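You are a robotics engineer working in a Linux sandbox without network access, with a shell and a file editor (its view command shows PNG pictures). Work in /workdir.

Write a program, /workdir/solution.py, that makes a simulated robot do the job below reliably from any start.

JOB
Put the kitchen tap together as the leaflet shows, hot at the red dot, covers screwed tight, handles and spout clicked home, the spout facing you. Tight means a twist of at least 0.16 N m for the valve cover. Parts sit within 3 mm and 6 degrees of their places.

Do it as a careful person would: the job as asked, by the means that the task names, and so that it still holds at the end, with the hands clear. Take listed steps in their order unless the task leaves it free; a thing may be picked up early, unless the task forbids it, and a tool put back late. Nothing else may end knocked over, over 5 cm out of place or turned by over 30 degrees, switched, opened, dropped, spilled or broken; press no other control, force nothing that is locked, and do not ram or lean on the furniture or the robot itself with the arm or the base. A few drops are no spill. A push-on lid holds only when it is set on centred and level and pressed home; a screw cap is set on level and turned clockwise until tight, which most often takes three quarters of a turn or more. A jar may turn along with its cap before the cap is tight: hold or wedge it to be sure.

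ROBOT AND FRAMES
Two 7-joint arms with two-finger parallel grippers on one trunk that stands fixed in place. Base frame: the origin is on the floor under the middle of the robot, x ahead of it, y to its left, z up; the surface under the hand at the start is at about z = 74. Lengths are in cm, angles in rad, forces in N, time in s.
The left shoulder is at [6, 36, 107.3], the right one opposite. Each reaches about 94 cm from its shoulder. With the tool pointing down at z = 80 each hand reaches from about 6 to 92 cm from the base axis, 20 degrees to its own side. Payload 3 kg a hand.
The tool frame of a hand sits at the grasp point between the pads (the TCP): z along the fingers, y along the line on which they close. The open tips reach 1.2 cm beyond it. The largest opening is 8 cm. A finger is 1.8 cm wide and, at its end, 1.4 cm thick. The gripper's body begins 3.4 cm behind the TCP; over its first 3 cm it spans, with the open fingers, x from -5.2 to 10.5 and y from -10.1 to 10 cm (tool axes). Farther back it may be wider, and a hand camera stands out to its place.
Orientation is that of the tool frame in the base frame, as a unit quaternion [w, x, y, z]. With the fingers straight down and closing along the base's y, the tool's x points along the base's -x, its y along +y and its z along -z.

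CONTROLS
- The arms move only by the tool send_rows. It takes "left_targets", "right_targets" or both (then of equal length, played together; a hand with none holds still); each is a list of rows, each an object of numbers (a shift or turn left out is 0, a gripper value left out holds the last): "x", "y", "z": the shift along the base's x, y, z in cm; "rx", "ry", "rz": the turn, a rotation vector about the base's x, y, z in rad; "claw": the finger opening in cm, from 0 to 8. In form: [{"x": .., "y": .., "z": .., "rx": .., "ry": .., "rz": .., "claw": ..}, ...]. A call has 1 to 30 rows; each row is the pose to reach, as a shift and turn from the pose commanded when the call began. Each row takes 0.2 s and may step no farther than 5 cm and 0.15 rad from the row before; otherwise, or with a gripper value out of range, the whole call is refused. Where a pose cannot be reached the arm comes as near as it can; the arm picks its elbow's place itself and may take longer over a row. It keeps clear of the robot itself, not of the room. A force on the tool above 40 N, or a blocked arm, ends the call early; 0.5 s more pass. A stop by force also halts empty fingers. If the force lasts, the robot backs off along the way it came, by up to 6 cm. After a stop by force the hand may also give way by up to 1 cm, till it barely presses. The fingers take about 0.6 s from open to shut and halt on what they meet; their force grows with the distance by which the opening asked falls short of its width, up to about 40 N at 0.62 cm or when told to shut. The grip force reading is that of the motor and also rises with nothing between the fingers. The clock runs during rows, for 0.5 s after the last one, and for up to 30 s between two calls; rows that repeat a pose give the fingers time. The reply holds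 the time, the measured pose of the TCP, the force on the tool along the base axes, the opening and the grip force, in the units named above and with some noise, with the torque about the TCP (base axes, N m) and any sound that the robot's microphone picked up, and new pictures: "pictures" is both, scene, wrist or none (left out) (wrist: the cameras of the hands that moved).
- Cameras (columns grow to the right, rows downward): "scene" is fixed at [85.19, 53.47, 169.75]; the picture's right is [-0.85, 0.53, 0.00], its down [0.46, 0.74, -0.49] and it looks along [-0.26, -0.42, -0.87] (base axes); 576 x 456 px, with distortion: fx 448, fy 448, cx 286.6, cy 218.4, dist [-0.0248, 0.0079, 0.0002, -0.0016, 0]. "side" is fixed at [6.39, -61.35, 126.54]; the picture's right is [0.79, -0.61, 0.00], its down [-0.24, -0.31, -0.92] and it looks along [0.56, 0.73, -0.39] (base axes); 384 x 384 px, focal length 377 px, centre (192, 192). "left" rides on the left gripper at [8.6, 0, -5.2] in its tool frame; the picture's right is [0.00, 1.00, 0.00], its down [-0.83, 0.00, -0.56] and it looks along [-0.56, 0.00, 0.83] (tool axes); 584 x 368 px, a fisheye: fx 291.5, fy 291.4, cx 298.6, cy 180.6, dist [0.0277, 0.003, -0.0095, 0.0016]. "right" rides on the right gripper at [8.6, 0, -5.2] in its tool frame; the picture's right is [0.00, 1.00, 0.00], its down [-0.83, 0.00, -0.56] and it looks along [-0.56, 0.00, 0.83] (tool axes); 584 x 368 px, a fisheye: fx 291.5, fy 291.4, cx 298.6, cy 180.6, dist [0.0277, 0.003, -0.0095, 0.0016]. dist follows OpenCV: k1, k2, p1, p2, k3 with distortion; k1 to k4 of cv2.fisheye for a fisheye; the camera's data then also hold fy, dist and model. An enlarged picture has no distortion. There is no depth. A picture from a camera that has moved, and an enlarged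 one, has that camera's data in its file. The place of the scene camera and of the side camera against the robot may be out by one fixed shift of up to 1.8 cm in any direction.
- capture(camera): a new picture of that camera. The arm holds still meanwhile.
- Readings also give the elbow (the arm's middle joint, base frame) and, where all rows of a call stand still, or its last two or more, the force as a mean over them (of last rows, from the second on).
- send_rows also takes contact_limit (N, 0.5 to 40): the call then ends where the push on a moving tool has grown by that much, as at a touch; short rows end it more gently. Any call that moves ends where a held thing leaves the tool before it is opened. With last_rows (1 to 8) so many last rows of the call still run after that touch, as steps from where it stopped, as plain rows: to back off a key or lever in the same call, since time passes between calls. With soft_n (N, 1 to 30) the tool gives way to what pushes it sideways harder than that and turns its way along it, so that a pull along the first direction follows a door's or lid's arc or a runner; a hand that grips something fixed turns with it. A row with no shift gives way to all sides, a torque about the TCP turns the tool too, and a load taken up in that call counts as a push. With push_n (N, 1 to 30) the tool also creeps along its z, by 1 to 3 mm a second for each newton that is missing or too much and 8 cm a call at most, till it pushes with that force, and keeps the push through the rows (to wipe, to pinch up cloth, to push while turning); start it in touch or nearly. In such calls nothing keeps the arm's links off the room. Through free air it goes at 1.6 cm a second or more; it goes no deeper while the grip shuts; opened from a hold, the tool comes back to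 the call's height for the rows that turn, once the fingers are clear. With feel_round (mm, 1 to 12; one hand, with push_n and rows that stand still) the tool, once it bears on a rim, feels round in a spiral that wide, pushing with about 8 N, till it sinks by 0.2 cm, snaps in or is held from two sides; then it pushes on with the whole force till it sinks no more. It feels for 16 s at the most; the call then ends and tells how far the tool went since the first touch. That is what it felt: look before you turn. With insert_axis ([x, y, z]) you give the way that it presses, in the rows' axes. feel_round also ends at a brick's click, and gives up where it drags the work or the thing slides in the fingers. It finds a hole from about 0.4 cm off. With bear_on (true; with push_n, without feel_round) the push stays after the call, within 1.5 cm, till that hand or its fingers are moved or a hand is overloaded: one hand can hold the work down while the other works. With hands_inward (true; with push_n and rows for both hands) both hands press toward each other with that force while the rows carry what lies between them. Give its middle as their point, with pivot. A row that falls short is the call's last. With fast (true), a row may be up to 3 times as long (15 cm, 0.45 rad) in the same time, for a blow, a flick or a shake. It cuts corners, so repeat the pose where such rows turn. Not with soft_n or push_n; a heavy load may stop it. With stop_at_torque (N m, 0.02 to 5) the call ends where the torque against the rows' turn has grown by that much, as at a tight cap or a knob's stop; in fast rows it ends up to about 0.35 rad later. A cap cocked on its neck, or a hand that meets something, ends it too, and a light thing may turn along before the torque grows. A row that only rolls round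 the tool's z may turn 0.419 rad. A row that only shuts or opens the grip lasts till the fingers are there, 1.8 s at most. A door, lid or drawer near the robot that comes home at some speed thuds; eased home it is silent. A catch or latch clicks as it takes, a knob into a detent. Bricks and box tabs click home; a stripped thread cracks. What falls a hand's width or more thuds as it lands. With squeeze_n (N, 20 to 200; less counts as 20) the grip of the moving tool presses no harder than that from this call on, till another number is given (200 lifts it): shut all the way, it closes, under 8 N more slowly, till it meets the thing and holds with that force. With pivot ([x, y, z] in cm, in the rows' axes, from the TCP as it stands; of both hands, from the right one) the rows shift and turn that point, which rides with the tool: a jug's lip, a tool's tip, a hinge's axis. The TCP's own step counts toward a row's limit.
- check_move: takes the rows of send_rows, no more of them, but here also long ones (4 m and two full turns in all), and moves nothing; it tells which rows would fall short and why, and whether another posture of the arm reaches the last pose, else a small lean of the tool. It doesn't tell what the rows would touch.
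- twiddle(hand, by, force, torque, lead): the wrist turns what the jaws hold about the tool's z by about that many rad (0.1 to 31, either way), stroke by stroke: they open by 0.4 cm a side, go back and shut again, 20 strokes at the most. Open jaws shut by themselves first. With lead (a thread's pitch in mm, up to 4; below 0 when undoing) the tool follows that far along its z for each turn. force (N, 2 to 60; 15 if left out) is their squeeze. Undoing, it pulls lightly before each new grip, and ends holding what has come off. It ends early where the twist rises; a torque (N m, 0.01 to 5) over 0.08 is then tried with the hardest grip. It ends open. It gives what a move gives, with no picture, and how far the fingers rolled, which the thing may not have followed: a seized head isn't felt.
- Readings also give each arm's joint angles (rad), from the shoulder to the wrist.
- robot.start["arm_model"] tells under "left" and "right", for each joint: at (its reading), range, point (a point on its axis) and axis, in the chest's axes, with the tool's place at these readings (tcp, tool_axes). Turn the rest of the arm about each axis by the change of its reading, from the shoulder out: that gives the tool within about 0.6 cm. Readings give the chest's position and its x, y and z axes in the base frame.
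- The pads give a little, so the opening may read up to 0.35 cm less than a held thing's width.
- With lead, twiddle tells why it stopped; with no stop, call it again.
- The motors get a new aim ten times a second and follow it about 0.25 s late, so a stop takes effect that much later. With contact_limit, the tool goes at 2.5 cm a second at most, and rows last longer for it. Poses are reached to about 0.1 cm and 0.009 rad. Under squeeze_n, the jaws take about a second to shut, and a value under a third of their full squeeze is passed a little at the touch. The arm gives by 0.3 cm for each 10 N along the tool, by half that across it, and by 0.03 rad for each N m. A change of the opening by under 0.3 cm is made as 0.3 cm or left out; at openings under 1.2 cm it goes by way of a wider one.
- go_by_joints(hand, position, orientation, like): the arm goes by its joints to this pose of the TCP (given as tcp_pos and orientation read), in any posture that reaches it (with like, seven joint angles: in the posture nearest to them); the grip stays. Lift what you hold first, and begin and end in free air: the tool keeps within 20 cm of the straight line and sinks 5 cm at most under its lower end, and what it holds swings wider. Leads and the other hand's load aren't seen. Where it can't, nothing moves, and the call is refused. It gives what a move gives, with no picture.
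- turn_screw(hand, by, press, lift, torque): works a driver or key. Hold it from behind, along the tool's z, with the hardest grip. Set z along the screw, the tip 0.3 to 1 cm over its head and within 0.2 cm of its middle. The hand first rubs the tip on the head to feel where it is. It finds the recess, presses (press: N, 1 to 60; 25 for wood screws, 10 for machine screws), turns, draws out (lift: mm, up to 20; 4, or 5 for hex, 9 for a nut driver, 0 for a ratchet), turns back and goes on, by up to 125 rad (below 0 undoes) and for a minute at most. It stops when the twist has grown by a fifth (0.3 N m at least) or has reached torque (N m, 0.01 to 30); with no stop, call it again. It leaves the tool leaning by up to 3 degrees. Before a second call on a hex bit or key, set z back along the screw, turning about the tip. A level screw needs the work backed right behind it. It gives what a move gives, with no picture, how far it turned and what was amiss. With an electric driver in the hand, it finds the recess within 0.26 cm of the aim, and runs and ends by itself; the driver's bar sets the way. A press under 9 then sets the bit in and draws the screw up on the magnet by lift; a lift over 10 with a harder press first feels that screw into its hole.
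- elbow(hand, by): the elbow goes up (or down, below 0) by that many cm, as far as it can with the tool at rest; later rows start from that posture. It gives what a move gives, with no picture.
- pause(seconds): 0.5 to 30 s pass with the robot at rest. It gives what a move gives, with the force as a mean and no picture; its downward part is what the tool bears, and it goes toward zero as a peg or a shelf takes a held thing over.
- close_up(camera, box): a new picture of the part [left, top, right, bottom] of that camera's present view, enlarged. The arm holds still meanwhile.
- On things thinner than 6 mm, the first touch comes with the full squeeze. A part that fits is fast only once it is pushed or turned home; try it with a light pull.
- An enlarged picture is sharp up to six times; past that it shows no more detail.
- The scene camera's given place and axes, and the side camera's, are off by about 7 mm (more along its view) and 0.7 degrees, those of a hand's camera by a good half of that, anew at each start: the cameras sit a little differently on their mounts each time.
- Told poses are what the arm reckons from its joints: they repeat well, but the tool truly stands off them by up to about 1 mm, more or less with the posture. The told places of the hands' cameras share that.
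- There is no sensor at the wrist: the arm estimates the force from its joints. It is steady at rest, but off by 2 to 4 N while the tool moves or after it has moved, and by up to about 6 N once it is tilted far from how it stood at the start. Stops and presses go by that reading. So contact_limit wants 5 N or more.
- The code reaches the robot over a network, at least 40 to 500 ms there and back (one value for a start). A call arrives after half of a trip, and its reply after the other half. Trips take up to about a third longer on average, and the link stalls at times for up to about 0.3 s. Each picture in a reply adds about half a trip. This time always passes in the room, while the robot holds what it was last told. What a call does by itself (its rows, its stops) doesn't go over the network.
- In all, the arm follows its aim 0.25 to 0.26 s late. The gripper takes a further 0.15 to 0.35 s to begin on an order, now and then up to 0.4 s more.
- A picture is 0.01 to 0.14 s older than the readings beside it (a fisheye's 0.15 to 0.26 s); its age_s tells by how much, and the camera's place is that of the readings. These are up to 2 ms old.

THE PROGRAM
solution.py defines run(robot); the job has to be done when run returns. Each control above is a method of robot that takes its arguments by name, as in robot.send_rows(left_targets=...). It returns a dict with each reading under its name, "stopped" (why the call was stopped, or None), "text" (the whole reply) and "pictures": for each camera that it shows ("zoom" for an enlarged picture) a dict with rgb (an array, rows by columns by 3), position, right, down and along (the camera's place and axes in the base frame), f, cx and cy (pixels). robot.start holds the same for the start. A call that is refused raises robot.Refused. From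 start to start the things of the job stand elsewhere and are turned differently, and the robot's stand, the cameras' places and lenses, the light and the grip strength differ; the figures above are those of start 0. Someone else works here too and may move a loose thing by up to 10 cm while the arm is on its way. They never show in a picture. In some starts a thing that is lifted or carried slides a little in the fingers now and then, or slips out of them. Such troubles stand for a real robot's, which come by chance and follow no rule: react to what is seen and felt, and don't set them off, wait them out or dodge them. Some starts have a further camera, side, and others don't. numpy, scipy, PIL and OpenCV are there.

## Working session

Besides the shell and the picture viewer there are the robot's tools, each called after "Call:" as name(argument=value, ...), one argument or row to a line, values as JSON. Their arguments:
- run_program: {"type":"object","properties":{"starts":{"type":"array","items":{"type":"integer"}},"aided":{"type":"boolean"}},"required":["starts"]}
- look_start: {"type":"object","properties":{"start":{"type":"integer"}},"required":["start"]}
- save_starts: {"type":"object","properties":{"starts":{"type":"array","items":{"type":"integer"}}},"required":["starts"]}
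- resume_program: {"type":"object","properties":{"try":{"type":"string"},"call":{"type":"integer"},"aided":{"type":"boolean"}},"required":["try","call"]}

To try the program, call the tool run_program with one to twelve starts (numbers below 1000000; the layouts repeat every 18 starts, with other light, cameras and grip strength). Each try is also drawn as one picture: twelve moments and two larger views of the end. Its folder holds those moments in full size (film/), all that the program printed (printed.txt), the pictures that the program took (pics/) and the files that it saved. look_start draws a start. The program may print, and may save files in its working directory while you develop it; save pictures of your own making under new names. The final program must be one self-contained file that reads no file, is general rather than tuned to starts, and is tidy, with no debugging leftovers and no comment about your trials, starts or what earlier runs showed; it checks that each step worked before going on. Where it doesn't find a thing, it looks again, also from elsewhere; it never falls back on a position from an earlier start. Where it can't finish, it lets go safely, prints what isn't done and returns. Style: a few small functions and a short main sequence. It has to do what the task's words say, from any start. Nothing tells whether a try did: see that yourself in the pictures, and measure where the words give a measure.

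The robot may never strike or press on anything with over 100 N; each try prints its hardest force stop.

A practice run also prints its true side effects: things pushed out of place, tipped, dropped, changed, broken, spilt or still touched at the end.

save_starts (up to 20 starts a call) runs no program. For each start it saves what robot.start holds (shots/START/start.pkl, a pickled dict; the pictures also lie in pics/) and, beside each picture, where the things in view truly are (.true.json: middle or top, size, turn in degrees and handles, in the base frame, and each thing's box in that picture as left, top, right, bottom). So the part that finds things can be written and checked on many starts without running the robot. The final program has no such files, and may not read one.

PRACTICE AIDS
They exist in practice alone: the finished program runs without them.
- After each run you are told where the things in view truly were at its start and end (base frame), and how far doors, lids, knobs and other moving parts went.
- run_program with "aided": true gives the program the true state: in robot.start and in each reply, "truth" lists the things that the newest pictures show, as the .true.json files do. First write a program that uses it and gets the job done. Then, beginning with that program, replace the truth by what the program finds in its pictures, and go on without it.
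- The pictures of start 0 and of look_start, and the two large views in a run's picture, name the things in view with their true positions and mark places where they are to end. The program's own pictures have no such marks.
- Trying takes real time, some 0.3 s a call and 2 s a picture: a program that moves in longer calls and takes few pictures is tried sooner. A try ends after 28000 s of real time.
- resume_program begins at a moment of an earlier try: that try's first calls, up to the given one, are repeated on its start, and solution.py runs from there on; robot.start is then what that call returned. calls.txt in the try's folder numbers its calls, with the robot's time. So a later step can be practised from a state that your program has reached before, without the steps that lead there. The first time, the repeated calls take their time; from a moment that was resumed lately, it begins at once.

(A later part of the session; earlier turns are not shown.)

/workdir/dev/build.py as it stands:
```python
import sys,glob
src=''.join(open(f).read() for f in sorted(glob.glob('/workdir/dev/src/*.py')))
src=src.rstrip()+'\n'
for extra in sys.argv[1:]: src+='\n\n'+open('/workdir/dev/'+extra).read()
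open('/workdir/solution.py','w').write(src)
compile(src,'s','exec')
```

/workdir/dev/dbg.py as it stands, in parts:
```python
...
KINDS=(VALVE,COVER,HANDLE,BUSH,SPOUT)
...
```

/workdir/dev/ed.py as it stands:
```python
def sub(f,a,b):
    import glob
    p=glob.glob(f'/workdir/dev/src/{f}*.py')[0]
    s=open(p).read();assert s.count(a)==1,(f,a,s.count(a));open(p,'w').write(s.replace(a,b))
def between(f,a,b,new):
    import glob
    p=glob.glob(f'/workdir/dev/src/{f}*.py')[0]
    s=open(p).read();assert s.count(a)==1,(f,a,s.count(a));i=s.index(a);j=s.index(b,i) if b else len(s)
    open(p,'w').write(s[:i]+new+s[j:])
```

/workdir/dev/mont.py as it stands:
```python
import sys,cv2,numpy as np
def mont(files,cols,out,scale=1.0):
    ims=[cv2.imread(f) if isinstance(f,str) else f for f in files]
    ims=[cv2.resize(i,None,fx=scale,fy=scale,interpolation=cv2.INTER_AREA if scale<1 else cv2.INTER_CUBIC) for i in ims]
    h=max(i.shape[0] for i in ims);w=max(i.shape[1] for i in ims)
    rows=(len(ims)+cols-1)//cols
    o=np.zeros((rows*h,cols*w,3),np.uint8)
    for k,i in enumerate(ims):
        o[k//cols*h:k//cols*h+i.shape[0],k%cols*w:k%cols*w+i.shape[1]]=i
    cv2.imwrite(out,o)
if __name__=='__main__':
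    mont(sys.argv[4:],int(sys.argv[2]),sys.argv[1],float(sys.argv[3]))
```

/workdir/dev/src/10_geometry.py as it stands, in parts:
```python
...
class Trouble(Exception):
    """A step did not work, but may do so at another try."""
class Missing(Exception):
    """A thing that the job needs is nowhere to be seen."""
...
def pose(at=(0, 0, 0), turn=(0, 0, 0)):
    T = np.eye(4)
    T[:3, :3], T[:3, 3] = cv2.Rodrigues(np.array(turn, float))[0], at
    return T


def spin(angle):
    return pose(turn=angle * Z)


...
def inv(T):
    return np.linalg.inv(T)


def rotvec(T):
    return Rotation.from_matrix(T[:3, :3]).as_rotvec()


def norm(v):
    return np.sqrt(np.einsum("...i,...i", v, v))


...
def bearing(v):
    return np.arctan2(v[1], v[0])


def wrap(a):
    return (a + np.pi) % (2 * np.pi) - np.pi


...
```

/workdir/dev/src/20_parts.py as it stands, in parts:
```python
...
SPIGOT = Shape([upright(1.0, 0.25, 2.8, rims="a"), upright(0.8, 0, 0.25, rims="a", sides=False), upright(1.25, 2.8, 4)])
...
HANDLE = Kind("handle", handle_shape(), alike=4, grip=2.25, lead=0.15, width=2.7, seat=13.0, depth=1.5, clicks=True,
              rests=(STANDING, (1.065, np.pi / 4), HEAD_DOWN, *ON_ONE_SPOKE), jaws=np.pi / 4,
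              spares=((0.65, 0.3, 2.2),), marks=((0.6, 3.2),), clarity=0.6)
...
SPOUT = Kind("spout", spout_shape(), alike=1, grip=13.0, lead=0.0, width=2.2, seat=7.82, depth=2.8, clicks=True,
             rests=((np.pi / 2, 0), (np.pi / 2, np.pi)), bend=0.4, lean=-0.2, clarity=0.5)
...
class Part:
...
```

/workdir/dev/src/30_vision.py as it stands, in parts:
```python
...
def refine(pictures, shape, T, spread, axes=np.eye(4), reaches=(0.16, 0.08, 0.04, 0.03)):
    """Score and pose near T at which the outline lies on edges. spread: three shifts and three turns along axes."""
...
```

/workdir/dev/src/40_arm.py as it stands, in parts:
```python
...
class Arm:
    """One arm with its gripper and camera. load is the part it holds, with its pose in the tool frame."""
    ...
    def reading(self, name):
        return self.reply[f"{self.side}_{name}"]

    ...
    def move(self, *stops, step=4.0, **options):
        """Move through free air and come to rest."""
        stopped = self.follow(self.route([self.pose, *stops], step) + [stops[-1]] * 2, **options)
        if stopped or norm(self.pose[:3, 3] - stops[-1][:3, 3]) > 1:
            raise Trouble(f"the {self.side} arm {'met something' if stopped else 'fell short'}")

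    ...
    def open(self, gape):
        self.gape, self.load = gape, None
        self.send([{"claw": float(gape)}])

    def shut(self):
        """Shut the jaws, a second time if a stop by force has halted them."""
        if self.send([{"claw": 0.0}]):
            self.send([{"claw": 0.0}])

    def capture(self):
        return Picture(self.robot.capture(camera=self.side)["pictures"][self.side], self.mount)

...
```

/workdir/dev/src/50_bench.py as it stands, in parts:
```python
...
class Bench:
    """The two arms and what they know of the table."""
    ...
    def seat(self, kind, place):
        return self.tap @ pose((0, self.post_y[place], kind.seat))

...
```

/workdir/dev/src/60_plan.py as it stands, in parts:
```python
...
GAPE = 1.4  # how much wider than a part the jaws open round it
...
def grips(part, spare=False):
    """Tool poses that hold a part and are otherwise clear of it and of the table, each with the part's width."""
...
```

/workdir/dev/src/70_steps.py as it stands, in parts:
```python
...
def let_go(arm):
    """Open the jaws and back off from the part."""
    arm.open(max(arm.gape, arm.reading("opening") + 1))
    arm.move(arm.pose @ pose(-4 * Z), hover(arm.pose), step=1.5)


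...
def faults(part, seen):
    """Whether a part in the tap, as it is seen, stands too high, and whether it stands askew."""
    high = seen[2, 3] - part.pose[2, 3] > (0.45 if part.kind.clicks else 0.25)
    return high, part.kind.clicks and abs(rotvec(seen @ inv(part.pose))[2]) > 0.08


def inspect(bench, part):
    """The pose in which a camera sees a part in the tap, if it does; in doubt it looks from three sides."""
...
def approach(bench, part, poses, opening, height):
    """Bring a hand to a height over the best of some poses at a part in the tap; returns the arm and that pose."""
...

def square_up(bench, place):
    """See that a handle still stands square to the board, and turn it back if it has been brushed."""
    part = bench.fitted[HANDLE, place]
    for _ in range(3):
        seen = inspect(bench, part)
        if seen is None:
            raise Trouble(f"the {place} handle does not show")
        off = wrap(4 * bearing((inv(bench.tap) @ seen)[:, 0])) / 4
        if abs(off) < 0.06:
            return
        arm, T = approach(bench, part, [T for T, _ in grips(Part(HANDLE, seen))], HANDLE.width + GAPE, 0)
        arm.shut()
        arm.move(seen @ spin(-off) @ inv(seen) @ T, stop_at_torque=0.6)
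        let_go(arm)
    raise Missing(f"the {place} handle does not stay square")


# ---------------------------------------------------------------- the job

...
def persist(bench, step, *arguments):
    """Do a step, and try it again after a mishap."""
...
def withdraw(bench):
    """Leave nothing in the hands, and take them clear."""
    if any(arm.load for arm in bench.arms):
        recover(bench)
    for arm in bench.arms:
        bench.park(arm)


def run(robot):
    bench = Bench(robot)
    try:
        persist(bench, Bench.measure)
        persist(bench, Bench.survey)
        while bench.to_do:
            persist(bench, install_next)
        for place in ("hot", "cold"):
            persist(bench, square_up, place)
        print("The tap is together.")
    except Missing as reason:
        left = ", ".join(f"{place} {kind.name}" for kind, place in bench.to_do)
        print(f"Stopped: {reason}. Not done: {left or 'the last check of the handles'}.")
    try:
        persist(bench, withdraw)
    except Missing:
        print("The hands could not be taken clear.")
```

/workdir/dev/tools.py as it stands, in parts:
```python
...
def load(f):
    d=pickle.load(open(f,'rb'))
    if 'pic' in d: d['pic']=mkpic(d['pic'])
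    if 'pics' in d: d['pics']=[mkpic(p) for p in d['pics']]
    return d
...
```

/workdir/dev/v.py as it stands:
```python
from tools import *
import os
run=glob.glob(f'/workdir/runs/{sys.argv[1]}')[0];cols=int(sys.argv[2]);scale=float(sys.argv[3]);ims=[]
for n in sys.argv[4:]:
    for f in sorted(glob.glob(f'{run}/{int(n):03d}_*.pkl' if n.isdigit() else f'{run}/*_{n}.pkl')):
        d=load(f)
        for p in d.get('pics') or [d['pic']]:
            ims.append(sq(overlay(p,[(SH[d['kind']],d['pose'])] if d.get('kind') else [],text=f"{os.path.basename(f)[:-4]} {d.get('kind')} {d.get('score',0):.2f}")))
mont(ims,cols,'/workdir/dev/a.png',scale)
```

```bash
cd /workdir/runs; for d in 090_start173 090_start181; do awk '/PLAN.*spout/{f=1} f{print} /seen spout/{f=0}' $d/log.txt | grep -v check_place | cut -c1-170; done; grep -h "seen spout" 07[567]_start*/log.txt 089*/log.txt 090*/log.txt | awk '{print $NF}' | sort | uniq -c
```

```text
PLAN #313 spout  [75.5 -6.2 75.2 90. ] ('right', 2.2, array([ 76.9, -21.5,  75.6,   0.6,   0.3,  -1.1]), array([74. ,  8.7, 97.2,  0.9, -0.3,  1.8]), 0) cpu 0.2
   fit 169 sight_spout spout 0.61 [75.74  8.81 87.85  5.39  0.25]
   fit 170 sight_spout spout 0.6 [75.74  8.81 87.84  5.37  0.25]
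   fit 171 sight_spout spout 0.61 [75.74  8.81 87.85  5.38  0.25]
   fit 172 sight_spout spout 0.61 [75.74  8.81 87.85  5.39  0.25]
   fit 173 sight_spout spout 0.45 [75.61  8.9  87.88  4.57 -6.37]
   fit 174 sight_spout spout 0.46 [75.59  8.9  87.9   4.6  -6.27]
   fit 175 sight_spout spout 0.61 [75.74  8.81 87.84  5.37  0.25]
   fit 176 sight_spout spout 0.61 [75.74  8.81 87.85  5.37  0.25]
   fit 177 sight_spout SPIGOT 0.61 [75.61  8.95 87.96  5.39  0.25]
  LOAD True 2.33 [ 0.18 -0.06  0.32] [ 0.05  0.02 -0.08] true-fit None
   fit 178 socket_shift FLANGE 0.9 [74.5   9.08 81.8   0.   -0.01]
  shift [0.05 0.04 0.  ]
  push 8 left 0.29 off [ 0.01 -0.12] F [-1.6, -0.4, 1.1] True
  # 334 send_ro 801.3 heard: snap
  push 30 left 0.06 off [-0.07 -0.03] F [-1.1, -2.2, -0.1] True
   fit 179 inspect spout 0.59 [74.43  9.02 81.79  0.    2.91]
   fit 180 inspect spout 0.41 [74.47  9.05 82.62  0.    3.1 ]
   fit 181 inspect spout 0.59 [74.49  9.06 81.74  0.    2.83]
   fit 182 inspect spout 0.59 [74.43  9.02 81.79  0.    2.92]
   fit 183 inspect spout 0.42 [74.48  9.05 82.67  0.    3.04]
  seen spout True (-0.08, 3)
PLAN #345 spout  [ 69.5 -21.8  75.2  90. ] ('right', 2.2, array([ 70.3, -37.1,  75.6,   0.6,   0.3,  -1.1]), array([69. , -6.4, 97.2,  0.9, -0.3,  1.8]), 0) cpu 0.2
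   fit 184 sight_spout spout 0.66 [70.52 -5.99 87.6   3.8  -4.88]
   fit 185 sight_spout spout 0.66 [70.52 -5.99 87.61  3.81 -4.86]
   fit 186 sight_spout spout 0.66 [70.52 -5.99 87.6   3.8  -4.87]
   fit 187 sight_spout spout 0.66 [70.52 -5.99 87.61  3.79 -4.89]
   fit 188 sight_spout spout 0.58 [70.5  -5.99 87.62  3.94 -1.32]
   fit 189 sight_spout spout 0.6 [70.48 -5.95 87.65  3.8  -1.11]
   fit 190 sight_spout spout 0.66 [70.52 -5.99 87.61  3.81 -4.87]
   fit 191 sight_spout spout 0.66 [70.52 -5.99 87.61  3.8  -4.88]
   fit 192 sight_spout SPIGOT 0.7 [70.47 -5.95 87.68  3.81 -4.86]
  LOAD True 2.29 [ 0.   -0.18  0.78] [ 0.1   0.05 -0.01] true-fit None
   fit 193 socket_shift FLANGE 1.0 [69.51 -6.02 81.8   0.    1.05]
  shift [ 0.01 -0.05  0.  ]
  push 8 left 2.7 off [ 0.01 -0.01] F [-0.8, 0.7, -2.5] True
  # 366 send_ro 906.3 the right tool went since the first touch: [0.05, -0.32, -0.14]
  # 367 send_ro 910.9 heard: snap
  push 30 left -0.6 off [ 0.29 -0.33] F [5.6, -1.3, 5.8] False
   fit 194 inspect spout 0.57 [69.51 -5.95 81.79  0.    2.47]
   fit 195 inspect spout 0.56 [69.47 -5.97 81.84  0.    2.54]
   fit 196 inspect spout 0.57 [69.46 -5.97 81.84  0.    2.55]
   fit 197 inspect spout 0.57 [69.51 -5.95 81.79  0.    2.48]
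   fit 198 inspect spout 0.44 [69.56 -5.94 81.73  0.    1.54]
  seen spout True (-0.03, 2)
      4 -1)
     41 0)
     12 1)
      1 2)
      1 3)
```

```bash
cd /workdir/dev; cat > e7.py <<'E'
from ed import *
between('70','def square_up(','# ---------------------------------------------------------------- the job','''def square_up(bench, kind, place, tolerance):
    """See that a handle or the spout stands square to the board, and turn it there if it does not."""
    part = bench.fitted[kind, place]
    for _ in range(3):
        seen = inspect(bench, part)
        if seen is None:
            raise Trouble(f"the {place} {kind.name} does not show")
        off = wrap(kind.alike * bearing((inv(bench.tap) @ seen)[:, 0])) / kind.alike
        if abs(off) < tolerance:
            return
        arm, T = approach(bench, part, [T for T, _ in grips(Part(kind, seen))], kind.width + GAPE, 0)
        arm.shut()
        arm.move(seen @ spin(-off) @ inv(seen) @ T, stop_at_torque=0.6)
        let_go(arm)
    raise Missing(f"the {place} {kind.name} does not stay square")


''')
sub('70','''        for place in ("hot", "cold"):
            persist(bench, square_up, place)
''','''        persist(bench, square_up, SPOUT, "middle", 0.03)
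        for place in ("hot", "cold"):
            persist(bench, square_up, HANDLE, place, 0.06)
''')
E
python3 e7.py; sed -n '/def square_up/,/^def recover/p' src/70_steps.py | tail -n 8
ls ../runs/090_start173/*plan.pkl | tail -n 1; tail -n 12 ../runs/090_start173/calls.txt
cat > m_end.py <<'E'
# practice only: go on from the end
def _run(robot):
    d=_pk.load(open(open('/workdir/dev/state.txt').read().strip(),'rb'));KD={k.name:k for k in KINDS}
    robot._r.start['pictures']={s:robot.capture(camera=s)['pictures'][s] for s in ('left','right')}
    b=Bench(robot);b.fixed={globals()[k]:v for k,v in d['fixed'].items()};b.post_y=d['post_y']
    b.fitted={(KD[k],pl):Part(KD[k],T,fast=True) for k,pl,T in d['fitted']}
    for a,m,t in zip(b.arms,d['mounts'],d['tints']): a.mount,a.table_tint=m,t
    b.fitted[SPOUT,'middle']=Part(SPOUT,b.seat(SPOUT,'middle'),fast=True);bench=b
    exec(open('/workdir/dev/how.txt').read(),dict(globals(),**locals()))
E
cat > how.txt <<'E'
_mv=Arm.move
def mv(arm,*a,**k):
    try: _mv(arm,*a,**k)
    finally:
        if 'stop_at_torque' in k: print('The turn',arm.reply['stopped'],arm.reading('ft_force'),arm.reading('torque'))
Arm.move=mv
try: square_up(bench,SPOUT,'middle',0.03)
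except Exception as e: print('Stopped',repr(e))
E
ls /workdir/runs/090_start173/*plan.pkl | tail -n 1 > state.txt; python3 build.py dbg.py m_end.py
```

```text
        arm.move(seen @ spin(-off) @ inv(seen) @ T, stop_at_torque=0.6)
        let_go(arm)
    raise Missing(f"the {place} {kind.name} does not stay square")


# ---------------------------------------------------------------- the job

def recover(bench):
../runs/090_start173/162_plan.pkl
333 796.1 s send_rows
334 801.3 s send_rows
335 803.2 s send_rows
336 805.4 s send_rows
337 808.6 s send_rows
338 811.8 s send_rows
339 811.9 s close_up
340 817.8 s send_rows
341 817.9 s close_up
342 822.5 s send_rows
343 822.6 s close_up
344 828.2 s send_rows
```

Call:
resume_program(
  try="090_start173",
  call=338,
)

```text
start 173: the program ran to its end; ended at 877 s after 32 calls; force stops 0; side effects: none; picture: runs/091_start173/film.png
truly, at the start (base frame, cm): hot tap valve middle [63.8, 29.1, 77.0], turned 56.0 degrees; cold tap valve middle [53.5, 7.3, 77.0], turned -71.0 degrees; spout bush middle [86.3, 24.4, 75.4], turned -80.0 degrees; valve cover middle [82.7, 45.8, 75.3], turned -98.0 degrees; hot tap handle middle [58.1, -3.6, 75.6], turned -24.0 degrees; valve cover middle [74.9, 39.2, 75.3], turned -154.0 degrees; cold tap handle middle [66.1, -14.4, 75.6], turned 36.0 degrees; tap spout middle [82.2, -16.2, 75.2], turned -124.0 degrees
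truly, at the end (base frame, cm): hot tap valve middle [74.5, 16.4, 85.5], turned 30.0 degrees; cold tap valve middle [74.5, 1.5, 85.5], turned -30.0 degrees; spout bush middle [74.5, 9.1, 83.3], turned -61.0 degrees; valve cover middle [74.5, 16.5, 85.1], turned -156.0 degrees; hot tap handle middle [74.5, 16.4, 88.6], turned -90.0 degrees; valve cover middle [74.5, 1.5, 85.1], turned 179.0 degrees; cold tap handle middle [74.5, 1.5, 88.6], turned 90.0 degrees; tap spout middle [68.5, 8.7, 91.9], turned -87.0 degrees; tap leaflet middle [102.6, 13.9, 87.3], turned -91.0 degrees
The turn None [-1.0, -0.5, 1.2] [0.29, 0.19, 0.18]
The turn None [3.4, 2.0, 2.7] [-0.01, -0.01, 0.28]
The turn None [1.0, 0.2, 2.2] [0.11, 0.33, 0.52]
Stopped Missing('the middle spout does not stay square')
```

```bash
cd /workdir/dev; cp src_bak_089/70_steps.py src/70_steps.py; cat > e7.py <<'E'
from ed import *
sub('70','''    return high, part.kind.clicks and abs(rotvec(seen @ inv(part.pose))[2]) > 0.08
''','''    return high, abs(rotvec(seen @ inv(part.pose))[2]) > {HANDLE: 0.08, SPOUT: 0.038}.get(part.kind, np.inf)
''')
E
python3 e7.py; cat > how.txt <<'E'
bench.to_do=[(SPOUT,'middle')]
_sd=Arm.send
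def sd(arm,rows,**k):
    try: return _sd(arm,rows,**k)
    finally: print('   send',len(rows),arm.pose[:3,3],arm.reading('ft_force'),arm.reading('opening'))
Arm.send=sd
try: persist(bench,install_next)
except Exception as e: print('Stopped',repr(e))
withdraw(bench)
E
python3 build.py dbg.py m_end.py
```

```text
(no output)
```

Call:
resume_program(
  try="090_start173",
  call=338,
)

```text
start 173: the program ran to its end; ended at 897 s after 34 calls; force stops 0; side effects: none; picture: runs/092_start173/film.png
truly, at the start (base frame, cm): hot tap valve middle [63.8, 29.1, 77.0], turned 56.0 degrees; cold tap valve middle [53.5, 7.3, 77.0], turned -71.0 degrees; spout bush middle [86.3, 24.4, 75.4], turned -80.0 degrees; valve cover middle [82.7, 45.8, 75.3], turned -98.0 degrees; hot tap handle middle [58.1, -3.6, 75.6], turned -24.0 degrees; valve cover middle [74.9, 39.2, 75.3], turned -154.0 degrees; cold tap handle middle [66.1, -14.4, 75.6], turned 36.0 degrees; tap spout middle [82.2, -16.2, 75.2], turned -124.0 degrees
truly, at the end (base frame, cm): spout bush middle [74.5, 9.1, 83.3], turned -61.0 degrees; valve cover middle [74.5, 16.5, 85.1], turned -156.0 degrees; hot tap handle middle [74.5, 16.4, 88.6], turned -90.0 degrees; valve cover middle [74.5, 1.5, 85.1], turned 179.0 degrees; cold tap handle middle [74.5, 1.5, 88.6], turned 90.0 degrees; tap spout middle [68.5, 9.0, 91.9], turned -90.0 degrees
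```

```bash
cd /workdir/runs; grep -v "^   fit" 092_start173/log.txt | cut -c1-170; ls 090_start181/*plan.pkl | tail -n 1; tail -n 12 090_start181/calls.txt | tr '\n' ';'; ls /workdir/runs/090_start181/*plan.pkl | tail -n 1 > ../dev/state.txt
```

```text
   send 3 [ 58.6    2.01 113.68] [-0.9, -0.4, 1.7] 3.58
   send 9 [ 56.47  11.15 113.74] [-1.4, -1.0, 0.2] 3.58
   send 15 [ 66.77  -2.96 113.75] [-2.2, 0.7, 0.2] 3.58
  seen spout True (0.01, 3)
  touch take_out right [74.   9.  97.2  1.  -0.2  0.   1.8]
   send 1 [ 66.77  -2.96 113.75] [-2.2, 0.7, 0.2] 3.58
   send 10 [ 72.79   3.16 102.82] [-0.1, 1.3, -0.9] 3.58
   send 19 [73.99  8.93 97.14] [-0.3, -0.6, -1.9] 3.58
   send 1 [73.92  8.94 97.15] [-1.6, -1.5, -1.7] 2.31
  # 15 send_ro 846.2 heard: pop
   send 20 [ 74.06   8.92 100.08] [1.9, 0.2, -3.9] 2.29
   send 11 [ 73.93   8.94 101.48] [0.7, -0.5, -4.8] 2.29
   send 3 [ 73.95   9.04 102.94] [0.0, 0.5, -3.3] 2.29
   send 14 [56.58 10.44 99.3 ] [0.0, -1.9, -1.6] 4.71
   send 16 [ 67.97  21.09 104.04] [-0.6, -1.9, -0.5] 4.71
  LOAD True 2.29 [-0.09  0.04  0.18] [ 0.03  0.01 -0.01] true-fit None
  shift [0.05 0.01 0.  ]
   send 4 [ 74.2    8.9  101.86] [0.1, -0.4, -3.7] 2.29
   send 5 [ 74.21   9.01 100.6 ] [-0.2, -2.0, -2.6] 2.29
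   send 30 [74.2   8.96 97.27] [-0.4, 0.2, -0.1] 2.29
  push 8 left 0.25 off [-0.02 -0.  ] F [-0.4, 0.2, -0.1] True
  # 27 send_ro 878.2 heard: snap
   send 22 [73.95  9.03 97.06] [-0.4, -0.4, -1.2] 2.29
  push 30 left 0.04 off [-0.05  0.07] F [-0.4, -0.4, -1.2] True
   send 1 [74.06  8.95 96.98] [0.7, -1.6, -0.6] 3.58
   send 8 [ 72.8    3.15 102.73] [0.4, -0.3, -3.9] 3.58
   send 13 [ 37.95  49.96 108.  ] [1.4, 0.9, -2.2] 4.71
   send 14 [ 58.6    1.97 113.77] [-0.7, -1.6, 0.2] 3.58
  seen spout True (-0.05, 0)
   send 17 [ 37.99 -50.01 107.96] [-0.7, 0.5, 0.5] 3.58
cpu 21
090_start181/177_plan.pkl
367 910.9 s send_rows;368 911.7 s send_rows;369 913.7 s send_rows;370 915.9 s send_rows;371 919.5 s send_rows;372 923.1 s send_rows;373 923.2 s close_up;374 928.4 s send_rows;375 928.5 s close_up;376 933.0 s send_rows;377 933.1 s close_up;378 937.9 s send_rows;
```

Call:
resume_program(
  try="090_start181",
  call=372,
)

```text
start 181: the program ran to its end; ended at 1002 s after 32 calls; force stops 0; side effects: none; picture: runs/093_start181/film.png
truly, at the start (base frame, cm): hot tap valve middle [73.8, 22.3, 77.0], turned -110.0 degrees; cold tap valve middle [51.4, 28.0, 77.0], turned -1.0 degrees; spout bush middle [81.5, 7.4, 75.4], turned 56.0 degrees; valve cover middle [84.8, 21.4, 75.3], turned -34.0 degrees; hot tap handle middle [54.6, -28.9, 75.6], turned 47.0 degrees; valve cover middle [69.1, 27.9, 75.3], turned -12.0 degrees; cold tap handle middle [53.0, -41.9, 75.6], turned 65.0 degrees; tap spout middle [75.2, -31.8, 75.2], turned -126.0 degrees
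truly, at the end (base frame, cm): hot tap valve middle [69.5, 1.5, 85.5], turned -91.0 degrees; cold tap valve middle [69.5, -13.5, 85.5], turned 28.0 degrees; spout bush middle [69.6, -6.0, 83.3], turned 96.0 degrees; valve cover middle [69.5, -13.5, 85.1], turned -64.0 degrees; hot tap handle middle [69.5, 1.5, 88.6], turned 1.0 degrees; valve cover middle [69.5, 1.5, 85.1], turned -29.0 degrees; cold tap handle middle [69.5, -13.5, 88.6], turned 90.0 degrees; tap spout middle [63.5, -6.0, 91.9], turned -90.0 degrees
```

```bash
cd /workdir/dev; cat > m_askew.py <<'E'
# practice only: take the spout out once more
_faults=faults;_take_out=take_out;_DONE=[0]
def faults(part,seen):
    h,a=_faults(part,seen)
    return h,a or (part.kind is SPOUT and not _DONE[0])
def take_out(bench,kind,place,seen):
    if kind is SPOUT: _DONE[0]=1
    return _take_out(bench,kind,place,seen)
E
python3 build.py dbg.py m_askew.py
```

```text
(no output)
```

Call:
run_program(
  starts=[185,186,187,188,189,190,191,192,193,194,195,196],
)

```text
start 185: the program ran to its end; ended at 927 s after 318 calls; force stops 0; side effects: none; picture: runs/094_start185/film.png
truly, at the start (base frame, cm): hot tap valve middle [63.9, 13.6, 77.0], turned -170.0 degrees; cold tap valve middle [64.3, 2.7, 77.0], turned 86.0 degrees; spout bush middle [57.7, -10.9, 75.4], turned -105.0 degrees; valve cover middle [91.4, 26.7, 75.3], turned -160.0 degrees; hot tap handle middle [59.5, -19.7, 75.6], turned -93.0 degrees; valve cover middle [68.4, 35.3, 75.3], turned 111.0 degrees; cold tap handle middle [63.1, -29.9, 75.6], turned 43.0 degrees; tap spout middle [79.9, -31.5, 75.2], turned -129.0 degrees
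truly, at the end (base frame, cm): hot tap valve middle [74.4, 6.5, 85.5], turned 151.0 degrees; cold tap valve middle [74.5, -8.5, 85.5], turned 151.0 degrees; spout bush middle [74.6, -1.0, 83.3], turned -118.0 degrees; valve cover middle [74.5, -8.5, 85.1], turned 160.0 degrees; hot tap handle middle [74.4, 6.5, 88.6], turned -90.0 degrees; valve cover middle [74.5, 6.5, 85.1], turned 94.0 degrees; cold tap handle middle [74.5, -8.5, 88.6], turned 1.0 degrees; tap spout middle [68.5, -1.0, 91.9], turned -90.0 degrees
The tap is together.

start 186: the program ran to its end; ended at 874 s after 349 calls; force stops 1, the hardest at 41 N; side effects: none; picture: runs/094_start186/film.png
truly, at the start (base frame, cm): hot tap valve middle [80.2, 18.2, 77.0], turned 54.0 degrees; cold tap valve middle [49.8, 30.3, 77.0], turned 89.0 degrees; spout bush middle [64.5, 27.3, 75.4], turned 70.0 degrees; valve cover middle [78.4, 32.1, 75.3], turned -23.0 degrees; hot tap handle middle [59.8, -15.8, 75.6], turned 75.0 degrees; valve cover middle [63.1, 39.5, 75.3], turned -31.0 degrees; cold tap handle middle [71.1, -23.2, 75.6], turned -177.0 degrees; tap spout middle [83.5, -23.6, 75.2], turned -129.0 degrees
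truly, at the end (base frame, cm): cold tap valve middle [74.5, -3.4, 85.5], turned 90.0 degrees; spout bush middle [74.6, 4.0, 83.3], turned 88.0 degrees; valve cover middle [74.5, -3.5, 85.1], turned 16.0 degrees; hot tap handle middle [74.5, 11.5, 88.6], turned 90.0 degrees; valve cover middle [74.5, 11.5, 85.1], turned -41.0 degrees; cold tap handle middle [74.5, -3.4, 88.6], turned -180.0 degrees; tap spout middle [68.5, 4.0, 91.9], turned -89.0 degrees
Trying again: the valve slipped out of the fingers.
The tap is together.

start 187: the program ran to its end; ended at 895 s after 314 calls; force stops 0; side effects: none; picture: runs/094_start187/film.png
truly, at the start (base frame, cm): hot tap valve middle [59.7, 15.3, 77.0], turned -42.0 degrees; cold tap valve middle [80.7, 10.1, 77.0], turned 34.0 degrees; spout bush middle [71.4, 49.4, 75.4], turned -3.0 degrees; valve cover middle [92.6, 31.3, 75.3], turned 84.0 degrees; hot tap handle middle [46.9, 0.2, 75.6], turned 57.0 degrees; valve cover middle [81.9, 38.2, 75.3], turned -119.0 degrees; cold tap handle middle [55.5, -19.7, 75.6], turned -18.0 degrees; tap spout middle [76.5, -23.1, 75.2], turned -130.0 degrees
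truly, at the end (base frame, cm): hot tap valve middle [69.5, 16.6, 85.5], turned -149.0 degrees; cold tap valve middle [69.5, 1.6, 85.5], turned 150.0 degrees; spout bush middle [69.6, 9.0, 83.3], turned -4.0 degrees; valve cover middle [69.5, 1.5, 85.1], turned 43.0 degrees; hot tap handle middle [69.5, 16.6, 88.6], turned 90.0 degrees; valve cover middle [69.5, 16.5, 85.1], turned -138.0 degrees; cold tap handle middle [69.5, 1.6, 88.6], turned -1.0 degrees; tap spout middle [63.5, 9.0, 91.9], turned -90.0 degrees
The tap is together.

start 188: the program ran to its end; ended at 1207 s after 428 calls; force stops 0; side effects: none; picture: runs/094_start188/film.png
truly, at the start (base frame, cm): hot tap valve middle [46.2, 27.8, 77.0], turned -15.0 degrees; cold tap valve middle [54.3, -3.3, 77.0], turned 62.0 degrees; spout bush middle [42.9, -7.9, 75.4], turned -141.0 degrees; valve cover middle [78.8, 18.7, 75.3], turned -74.0 degrees; hot tap handle middle [52.8, -19.6, 75.6], turned 133.0 degrees; valve cover middle [68.0, 42.3, 75.3], turned -90.0 degrees; cold tap handle middle [56.2, -31.3, 75.6], turned 94.0 degrees; tap spout middle [73.5, -27.5, 75.2], turned -133.0 degrees
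truly, at the end (base frame, cm): hot tap valve middle [64.5, 6.5, 85.5], turned -32.0 degrees; cold tap valve middle [64.5, -8.5, 85.5], turned -29.0 degrees; spout bush middle [64.6, -0.9, 83.3], turned -117.0 degrees; valve cover middle [64.5, -8.5, 85.1], turned -143.0 degrees; hot tap handle middle [64.5, 6.5, 88.6], turned -180.0 degrees; valve cover middle [64.5, 6.5, 85.1], turned -120.0 degrees; cold tap handle middle [64.5, -8.5, 88.6], turned 90.0 degrees; tap spout middle [58.5, -1.0, 91.9], turned -90.0 degrees
Trying again: the cover slipped out of the fingers.
Trying again: the bush slipped out of the fingers.
Trying again: the bush slipped out of the fingers.
Trying again: the spout does not sit well in the jaws.
The tap is together.

start 189: the program ran to its end; ended at 930 s after 321 calls; force stops 0; side effects: none; picture: runs/094_start189/film.png
truly, at the start (base frame, cm): hot tap valve middle [63.5, -9.5, 77.0], turned 67.0 degrees; cold tap valve middle [64.1, 8.9, 77.0], turned -17.0 degrees; spout bush middle [68.4, 21.7, 75.4], turned -141.0 degrees; valve cover middle [83.8, 22.8, 75.3], turned -159.0 degrees; hot tap handle middle [47.0, -8.3, 75.6], turned -137.0 degrees; valve cover middle [78.6, 32.0, 75.3], turned -179.0 degrees; cold tap handle middle [55.3, -27.3, 75.6], turned -136.0 degrees; tap spout middle [82.4, -38.1, 75.2], turned -154.0 degrees; tap leaflet middle [99.3, 3.8, 87.3], turned -89.0 degrees
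truly, at the end (base frame, cm): hot tap valve middle [74.5, 1.5, 85.5], turned 25.0 degrees; cold tap valve middle [74.5, -13.5, 85.5], turned -34.0 degrees; spout bush middle [74.6, -5.9, 83.3], turned -119.0 degrees; valve cover middle [74.5, -13.5, 85.1], turned -148.0 degrees; hot tap handle middle [74.5, 1.5, 88.6], turned -90.0 degrees; valve cover middle [74.5, 1.5, 85.1], turned 159.0 degrees; cold tap handle middle [74.5, -13.5, 88.6], turned 180.0 degrees; tap spout middle [68.5, -6.0, 91.9], turned -90.0 degrees
The tap is together.

start 190: the program ran to its end; ended at 907 s after 316 calls; force stops 0; side effects: none; picture: runs/094_start190/film.png
truly, at the start (base frame, cm): hot tap valve middle [63.8, 47.8, 77.0], turned 149.0 degrees; cold tap valve middle [47.3, 23.3, 77.0], turned -106.0 degrees; spout bush middle [83.9, 32.4, 75.4], turned 14.0 degrees; valve cover middle [67.5, 39.7, 75.3], turned 172.0 degrees; hot tap handle middle [49.0, -22.8, 75.6], turned -156.0 degrees; valve cover middle [47.7, 36.4, 75.3], turned -94.0 degrees; cold tap handle middle [57.8, -21.8, 75.6], turned 88.0 degrees; tap spout middle [70.7, -16.8, 75.2], turned -121.0 degrees
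truly, at the end (base frame, cm): hot tap valve middle [64.5, 16.5, 85.5], turned 89.0 degrees; cold tap valve middle [64.5, 1.5, 85.5], turned -151.0 degrees; spout bush middle [64.6, 9.0, 83.3], turned -7.0 degrees; valve cover middle [64.5, 16.5, 85.1], turned 155.0 degrees; hot tap handle middle [64.5, 16.5, 88.6], turned -89.0 degrees; valve cover middle [64.5, 1.5, 85.1], turned -124.0 degrees; cold tap handle middle [64.5, 1.5, 88.6], turned 90.0 degrees; tap spout middle [58.5, 8.9, 91.9], turned -89.0 degrees
The tap is together.

start 191: the program ran to its end; ended at 1027 s after 386 calls; force stops 0; side effects: none; picture: runs/094_start191/film.png
truly, at the start (base frame, cm): hot tap valve middle [63.8, 29.1, 77.0], turned 56.0 degrees; cold tap valve middle [53.5, 7.3, 77.0], turned -71.0 degrees; spout bush middle [86.3, 24.4, 75.4], turned -80.0 degrees; valve cover middle [82.7, 45.9, 75.3], turned -98.0 degrees; hot tap handle middle [58.1, -3.6, 75.6], turned -24.0 degrees; valve cover middle [74.9, 39.2, 75.3], turned -154.0 degrees; cold tap handle middle [66.1, -14.3, 75.6], turned 36.0 degrees; tap spout middle [82.2, -16.2, 75.2], turned -124.0 degrees
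truly, at the end (base frame, cm): hot tap valve middle [74.4, 16.5, 85.5], turned 30.0 degrees; cold tap valve middle [74.5, 1.5, 85.5], turned -30.0 degrees; spout bush middle [74.5, 9.1, 83.3], turned -64.0 degrees; valve cover middle [74.5, 16.5, 85.1], turned -157.0 degrees; hot tap handle middle [74.4, 16.5, 88.6], turned 91.0 degrees; valve cover middle [74.5, 1.5, 85.1], turned 174.0 degrees; cold tap handle middle [74.5, 1.5, 88.6], turned 1.0 degrees; tap spout middle [68.5, 9.0, 91.9], turned -89.0 degrees
Trying again: the handle slipped out of the fingers.
Trying again: the handle slipped out of the fingers.
The tap is together.

start 192: the program ran to its end; ended at 1043 s after 387 calls; force stops 0; side effects: none; picture: runs/094_start192/film.png
truly, at the start (base frame, cm): hot tap valve middle [61.6, 27.5, 77.0], turned 63.0 degrees; cold tap valve middle [68.7, 28.6, 77.0], turned 86.0 degrees; spout bush middle [58.1, -8.2, 75.4], turned 156.0 degrees; valve cover middle [86.4, 34.2, 75.3], turned 38.0 degrees; hot tap handle middle [58.8, -16.4, 75.6], turned -65.0 degrees; valve cover middle [74.6, 37.7, 75.3], turned -62.0 degrees; cold tap handle middle [46.6, -23.1, 75.6], turned 23.0 degrees; tap spout middle [74.2, -32.4, 75.2], turned -122.0 degrees
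truly, at the end (base frame, cm): hot tap valve middle [69.6, 6.5, 85.5], turned -150.0 degrees; cold tap valve middle [69.5, -8.5, 85.5], turned 90.0 degrees; spout bush middle [69.5, -1.0, 83.3], turned 154.0 degrees; valve cover middle [69.5, -8.5, 85.1], turned -12.0 degrees; hot tap handle middle [69.6, 6.5, 88.6], turned 3.0 degrees; valve cover middle [69.5, 6.5, 85.1], turned -90.0 degrees; cold tap handle middle [69.5, -8.5, 88.6], turned 0.0 degrees; tap spout middle [63.5, -1.0, 91.9], turned -90.0 degrees
Trying again: the valve slipped out of the fingers.
Trying again: the valve slipped out of the fingers.
Trying again: the cover slipped out of the fingers.
The tap is together.

start 193: the program ran to its end; ended at 985 s after 327 calls; force stops 0; side effects: none; picture: runs/094_start193/film.png
truly, at the start (base frame, cm): hot tap valve middle [47.2, 22.3, 77.0], turned -173.0 degrees; cold tap valve middle [78.5, 26.3, 77.0], turned 89.0 degrees; spout bush middle [55.1, 9.6, 75.4], turned -127.0 degrees; valve cover middle [73.3, 48.8, 75.3], turned -20.0 degrees; hot tap handle middle [50.3, 2.0, 75.6], turned -2.0 degrees; valve cover middle [60.0, 45.5, 75.3], turned -100.0 degrees; cold tap handle middle [54.7, -11.1, 75.6], turned -99.0 degrees; tap spout middle [70.8, -16.1, 75.2], turned -119.0 degrees
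truly, at the end (base frame, cm): hot tap valve middle [64.5, 21.5, 85.5], turned -150.0 degrees; cold tap valve middle [64.5, 6.5, 85.5], turned -31.0 degrees; spout bush middle [64.6, 14.0, 83.3], turned -155.0 degrees; valve cover middle [64.5, 21.5, 85.1], turned -45.0 degrees; hot tap handle middle [64.5, 21.5, 88.6], turned -1.0 degrees; valve cover middle [64.5, 6.5, 85.1], turned -126.0 degrees; cold tap handle middle [64.5, 6.5, 88.6], turned -91.0 degrees; tap spout middle [58.5, 14.0, 91.9], turned -90.0 degrees
Trying again: the cover is not where it was.
The tap is together.

start 194: the program ran to its end; ended at 863 s after 343 calls; force stops 0; side effects: none; picture: runs/094_start194/film.png
truly, at the start (base frame, cm): hot tap valve middle [71.1, -2.7, 77.0], turned 150.0 degrees; cold tap valve middle [76.6, 8.2, 77.0], turned 118.0 degrees; spout bush middle [50.1, -3.2, 75.4], turned 33.0 degrees; valve cover middle [78.3, 20.9, 75.3], turned 137.0 degrees; hot tap handle middle [48.6, -18.4, 75.6], turned 114.0 degrees; valve cover middle [68.4, 25.7, 75.3], turned 69.0 degrees; cold tap handle middle [42.8, -30.5, 75.6], turned 19.0 degrees; tap spout middle [72.5, -35.3, 75.2], turned -150.0 degrees
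truly, at the end (base frame, cm): hot tap valve middle [64.5, 1.5, 85.5], turned -91.0 degrees; cold tap valve middle [64.6, -13.5, 85.5], turned 91.0 degrees; spout bush middle [64.6, -6.0, 83.3], turned 2.0 degrees; valve cover middle [64.5, -13.5, 85.1], turned 101.0 degrees; hot tap handle middle [64.5, 1.5, 88.6], turned 90.0 degrees; valve cover middle [64.5, 1.5, 85.1], turned 44.0 degrees; cold tap handle middle [64.6, -13.5, 88.6], turned 0.0 degrees; tap spout middle [58.5, -6.0, 91.9], turned -90.0 degrees
Trying again: the cover is not where it was.
The tap is together.

start 195: the program ran to its end; ended at 910 s after 356 calls; force stops 1, the hardest at 41 N; side effects: none; picture: runs/094_start195/film.png
truly, at the start (base frame, cm): hot tap valve middle [57.0, 17.1, 77.0], turned -63.0 degrees; cold tap valve middle [77.2, 17.6, 77.0], turned -52.0 degrees; spout bush middle [78.5, 37.4, 75.4], turned 133.0 degrees; valve cover middle [64.8, 49.0, 75.3], turned 175.0 degrees; hot tap handle middle [39.5, 0.8, 75.6], turned 61.0 degrees; valve cover middle [54.3, 34.6, 75.3], turned -174.0 degrees; cold tap handle middle [50.9, -22.0, 75.6], turned -84.0 degrees; tap spout middle [74.3, -22.8, 75.2], turned -119.0 degrees
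truly, at the end (base frame, cm): hot tap valve middle [64.5, 16.5, 85.5], turned -150.0 degrees; cold tap valve middle [64.5, 1.5, 85.5], turned -90.0 degrees; spout bush middle [64.6, 9.0, 83.3], turned 141.0 degrees; valve cover middle [64.5, 16.5, 85.1], turned 146.0 degrees; hot tap handle middle [64.5, 16.5, 88.6], turned 91.0 degrees; valve cover middle [64.5, 1.5, 85.1], turned 75.0 degrees; cold tap handle middle [64.5, 1.5, 88.6], turned -90.0 degrees; tap spout middle [58.5, 9.0, 91.9], turned -90.0 degrees
Trying again: the cover slipped out of the fingers.
The tap is together.

start 196: the program ran to its end; ended at 908 s after 360 calls; force stops 0; side effects: none; picture: runs/094_start196/film.png
truly, at the start (base frame, cm): hot tap valve middle [83.6, 0.0, 77.0], turned -109.0 degrees; cold tap valve middle [51.5, 8.4, 77.0], turned -123.0 degrees; spout bush middle [52.1, -10.3, 75.4], turned -150.0 degrees; valve cover middle [84.2, 27.2, 75.3], turned 35.0 degrees; hot tap handle middle [52.9, -19.5, 75.6], turned -35.0 degrees; valve cover middle [57.7, 9.3, 75.3], turned 162.0 degrees; cold tap handle middle [69.0, -39.4, 75.6], turned -152.0 degrees; tap spout middle [83.4, -30.2, 75.2], turned -118.0 degrees
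truly, at the end (base frame, cm): hot tap valve middle [69.5, 6.5, 85.5], turned -30.0 degrees; cold tap valve middle [69.5, -8.4, 85.5], turned -91.0 degrees; spout bush middle [69.6, -1.0, 83.3], turned -102.0 degrees; valve cover middle [69.5, 6.5, 85.1], turned -9.0 degrees; hot tap handle middle [69.5, 6.5, 88.6], turned -90.0 degrees; valve cover middle [69.5, -8.5, 85.1], turned 113.0 degrees; cold tap handle middle [69.5, -8.4, 88.6], turned -90.0 degrees; tap spout middle [63.5, -1.0, 91.9], turned -90.0 degrees
Trying again: the handle is not where it was.
Trying again: the handle slipped out of the fingers.
The tap is together.
```

```bash
cd /workdir/runs; awk '/PLAN.*spout/{f=1} f{print}' 094_start188/log.txt | grep -v "check_place\|inspect" | cut -c1-170 | uniq -f2 | head -50; for r in 186 195; do grep -v "^   fit" 094_start$r/log.txt | grep -B3 -A1 "passed its" | cut -c1-160; done; tail -n 30 094_start192/log.txt | grep seen
```

```text
PLAN #341 spout  [ 68.7 -16.8  75.2  90. ] ('right', 2.2, array([ 67.8, -32.1,  75.6,   0.7,   0.2,  -1.3]), array([64.1, -1.4, 97.2,  0.9, -0.3,  1.8]), 0) cpu 0.2
   fit 183 sight_spout spout 0.46 [65.84 -1.38 87.78  4.77 -2.76]
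   fit 184 sight_spout spout 0.42 [66.05 -1.72 87.95  6.32 -1.36]
   fit 185 sight_spout spout 0.46 [65.84 -1.37 87.78  4.73 -2.68]
   fit 186 sight_spout spout 0.41 [65.83 -1.38 87.77  4.73 -1.33]
   fit 187 sight_spout spout 0.46 [65.83 -1.36 87.78  4.7  -2.76]
   fit 188 sight_spout spout 0.46 [65.83 -1.36 87.78  4.71 -2.78]
   fit 189 sight_spout spout 0.46 [65.83 -1.36 87.78  4.69 -2.76]
   fit 190 sight_spout spout 0.46 [65.83 -1.37 87.78  4.73 -2.77]
   fit 191 sight_spout SPIGOT 0.26 [65.82 -1.22 87.74  4.7  -2.76]
Trying again: the spout does not sit well in the jaws.
  push 6 left 0.2 off [-0.03  0.01] F [0.6, 0.1, -1.1] True
   recognise 192 0.71 spout  [ 33.54 -39.38  75.25  90.   -74.1 ] cpu 1.2
PLAN #370 spout  [ 33.5 -39.4  75.2  90. ] ('right', 2.2, array([ 48.2, -34.7,  75.6,  -0.4,   0.5,   0.7]), array([64.1, -1.4, 97.2,  0.9, -0.3,  1.8]), 0) cpu 0.1
   fit 200 sight_spout spout 0.62 [65.64 -1.41 87.72  4.25  0.57]
   fit 201 sight_spout spout 0.61 [65.64 -1.4  87.72  4.25  0.57]
   fit 202 sight_spout spout 0.62 [65.64 -1.41 87.72  4.23  0.56]
   fit 203 sight_spout spout 0.62 [65.64 -1.4  87.72  4.24  0.54]
   fit 204 sight_spout spout 0.6 [65.63 -1.4  87.72  4.06  0.96]
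   fit 205 sight_spout spout 0.56 [65.63 -1.39 87.73  4.28  2.2 ]
   fit 206 sight_spout spout 0.61 [65.63 -1.4  87.72  4.12  0.9 ]
   fit 207 sight_spout spout 0.56 [65.64 -1.42 87.73  4.31  1.82]
   fit 208 sight_spout SPIGOT 0.65 [65.58 -1.26 87.86  4.23  0.56]
  LOAD True 2.3 [ 0.25 -0.33  0.22] [ 0.03  0.02 -0.06] true-fit None
   fit 209 socket_shift FLANGE 1.11 [64.69 -1.06 81.8   0.    0.04]
  shift [ 0.15 -0.01  0.  ]
  push 8 left 0.28 off [-0.03  0.01] F [-1.2, 1.4, 2.6] True
  # 391 send_ro 1098.0 heard: snap
  push 30 left 0.07 off [-0.02  0.08] F [-1.9, 2.9, 2.3] True
  seen spout True (-0.02, 1)
  touch take_out right [64.1 -1.1 97.1  1.  -0.3  0.   1.8]
  # 406 send_ro 1144.9 heard: pop
   fit 225 sight_spout spout 0.59 [64.89 -1.33 87.72  1.49 -0.95]
   fit 226 sight_spout spout 0.59 [64.89 -1.33 87.71  1.44 -0.95]
   fit 227 sight_spout spout 0.58 [64.9  -1.34 87.72  1.56 -1.07]
   fit 228 sight_spout spout 0.58 [64.9  -1.33 87.72  1.53 -1.07]
   fit 229 sight_spout spout 0.59 [64.89 -1.33 87.72  1.5  -0.95]
   fit 230 sight_spout spout 0.58 [64.9  -1.34 87.72  1.53 -0.99]
   fit 231 sight_spout spout 0.59 [64.89 -1.33 87.72  1.5  -0.94]
   fit 232 sight_spout spout 0.58 [64.9  -1.33 87.72  1.52 -1.08]
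   fit 233 sight_spout SPIGOT 0.62 [64.82 -1.17 87.88  1.5  -0.94]
  LOAD True 2.3 [-0.1  -0.16  0.12] [ 0.02  0.02 -0.02] true-fit None
   fit 234 socket_shift FLANGE 1.02 [64.66 -1.05 81.8   0.   -0.41]
  shift [0.13 0.01 0.  ]
  push 8 left 0.33 off [-0.04  0.01] F [-1.3, 0.9, 2.7] True
  # 418 send_ro 1177.8 heard: snap
  push 30 left 0.11 off [-0.    0.09] F [-1.5, 0.4, 1.0] True
  seen spout True (-0.07, 0)
  seen handle True (0.03, 0)
  seen handle True (0.01, 1)
  LOAD True 2.3 [-0.12 -0.09  0.21] [ 0.03  0.03 -0.  ] true-fit None
  shift [ 0.12 -0.06  0.  ]
  push 8 left 0.25 off [-0.08  0.02] F [0.5, -1.2, -1.9] True
  # 339 send_ro 847.2 heard: snap STOP the force on the tool passed its limit at 41 N (the readings
  push 30 left 0.15 off [0.02 0.13] F [1.6, -0.4, -2.5] True
  LOAD True 2.18 [-0.37 -0.34  0.74] [ 0.03 -0.02 -0.07] true-fit None
  shift [0.1 0.  0. ]
  push 8 left 0.33 off [0.02 0.06] F [-0.8, 3.0, -1.1] True
  # 319 send_ro 811.3 heard: snap STOP the force on the tool passed its limit at 41 N (the readings
  push 30 left 0.11 off [0.07 0.09] F [-1.7, 3.9, -3.5] True
  seen spout True (-0.06, 0)
  seen handle True (0.06, -1)
  seen handle True (0.05, 0)
```

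```bash
cd /workdir/dev; python3 v.py 094_start188 2 0.8 183 191; ls -la a.png
```

```text
-rw-r--r-- 1 agent agent 1265501 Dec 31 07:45 a.png
```

View /workdir/dev/a.png

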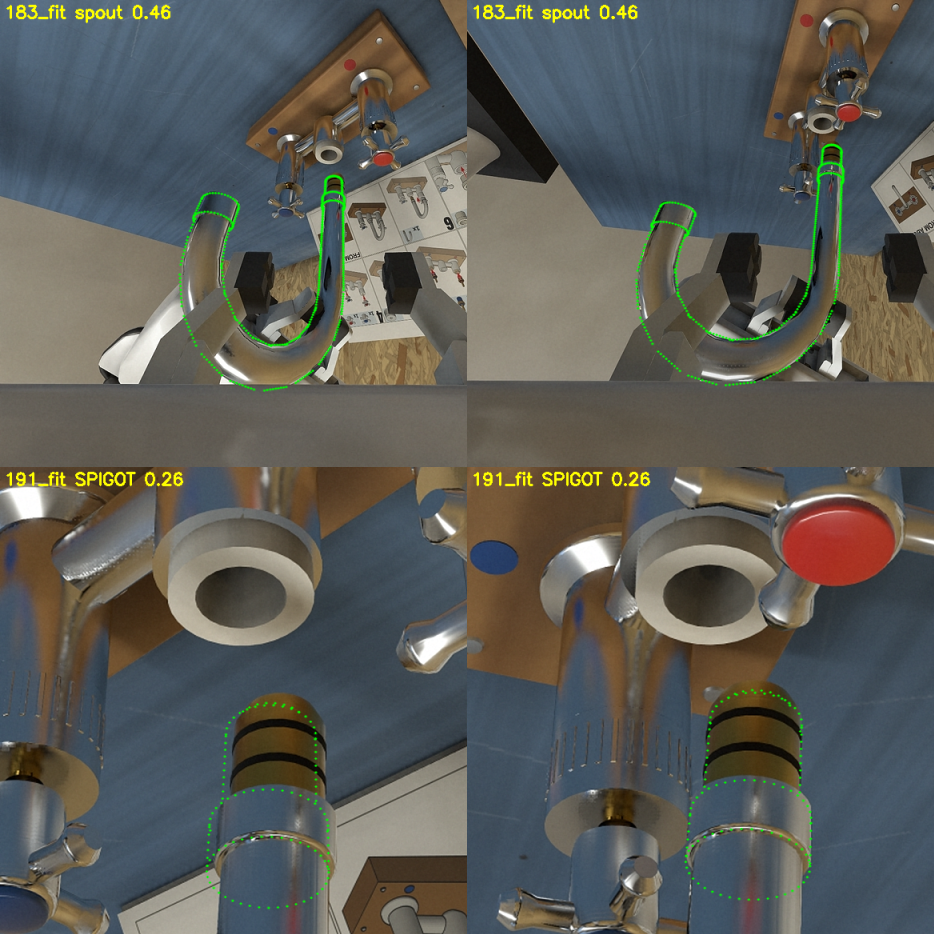

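```bash
cd /workdir/dev; cat > t50.py <<'E'
from tools import *
import re
R=[]
for lg in sorted(glob.glob('/workdir/runs/0[789]*_start*/log.txt')):
    for n in re.findall(r'fit (\d+) sight_spout SPIGOT',open(lg).read()):
        d=load(lg.replace('log.txt',f'{int(n):03d}_fit.pkl'));P=d['pics']
        s,U=refine(P,SPIGOT,d['guess'],(.15,.15,.15,0,0,0),reaches=(.35,.2,.1,.05,.03))
        R.append((d['score'],s,norm(U[:3,3]-d['pose'][:3,3])))
        if abs(s-d['score'])>.03 or R[-1][2]>.06: print(lg[14:26],np.round(R[-1],2),(U[:3,3]-d['pose'][:3,3]).round(2))
R=np.array(R);print(len(R),R.mean(0),R.min(0))
E
python3 t50.py
```

```text
071_start121 [0.39 0.42 0.03] [-0.   -0.    0.03]
077_start155 [0.56 0.5  0.04] [-0.02  0.03 -0.01]
094_start188 [0.26 0.58 0.42] [-0.15  0.37  0.13]
98 [0.641 0.644 0.009] [0.256 0.425 0.001]
```

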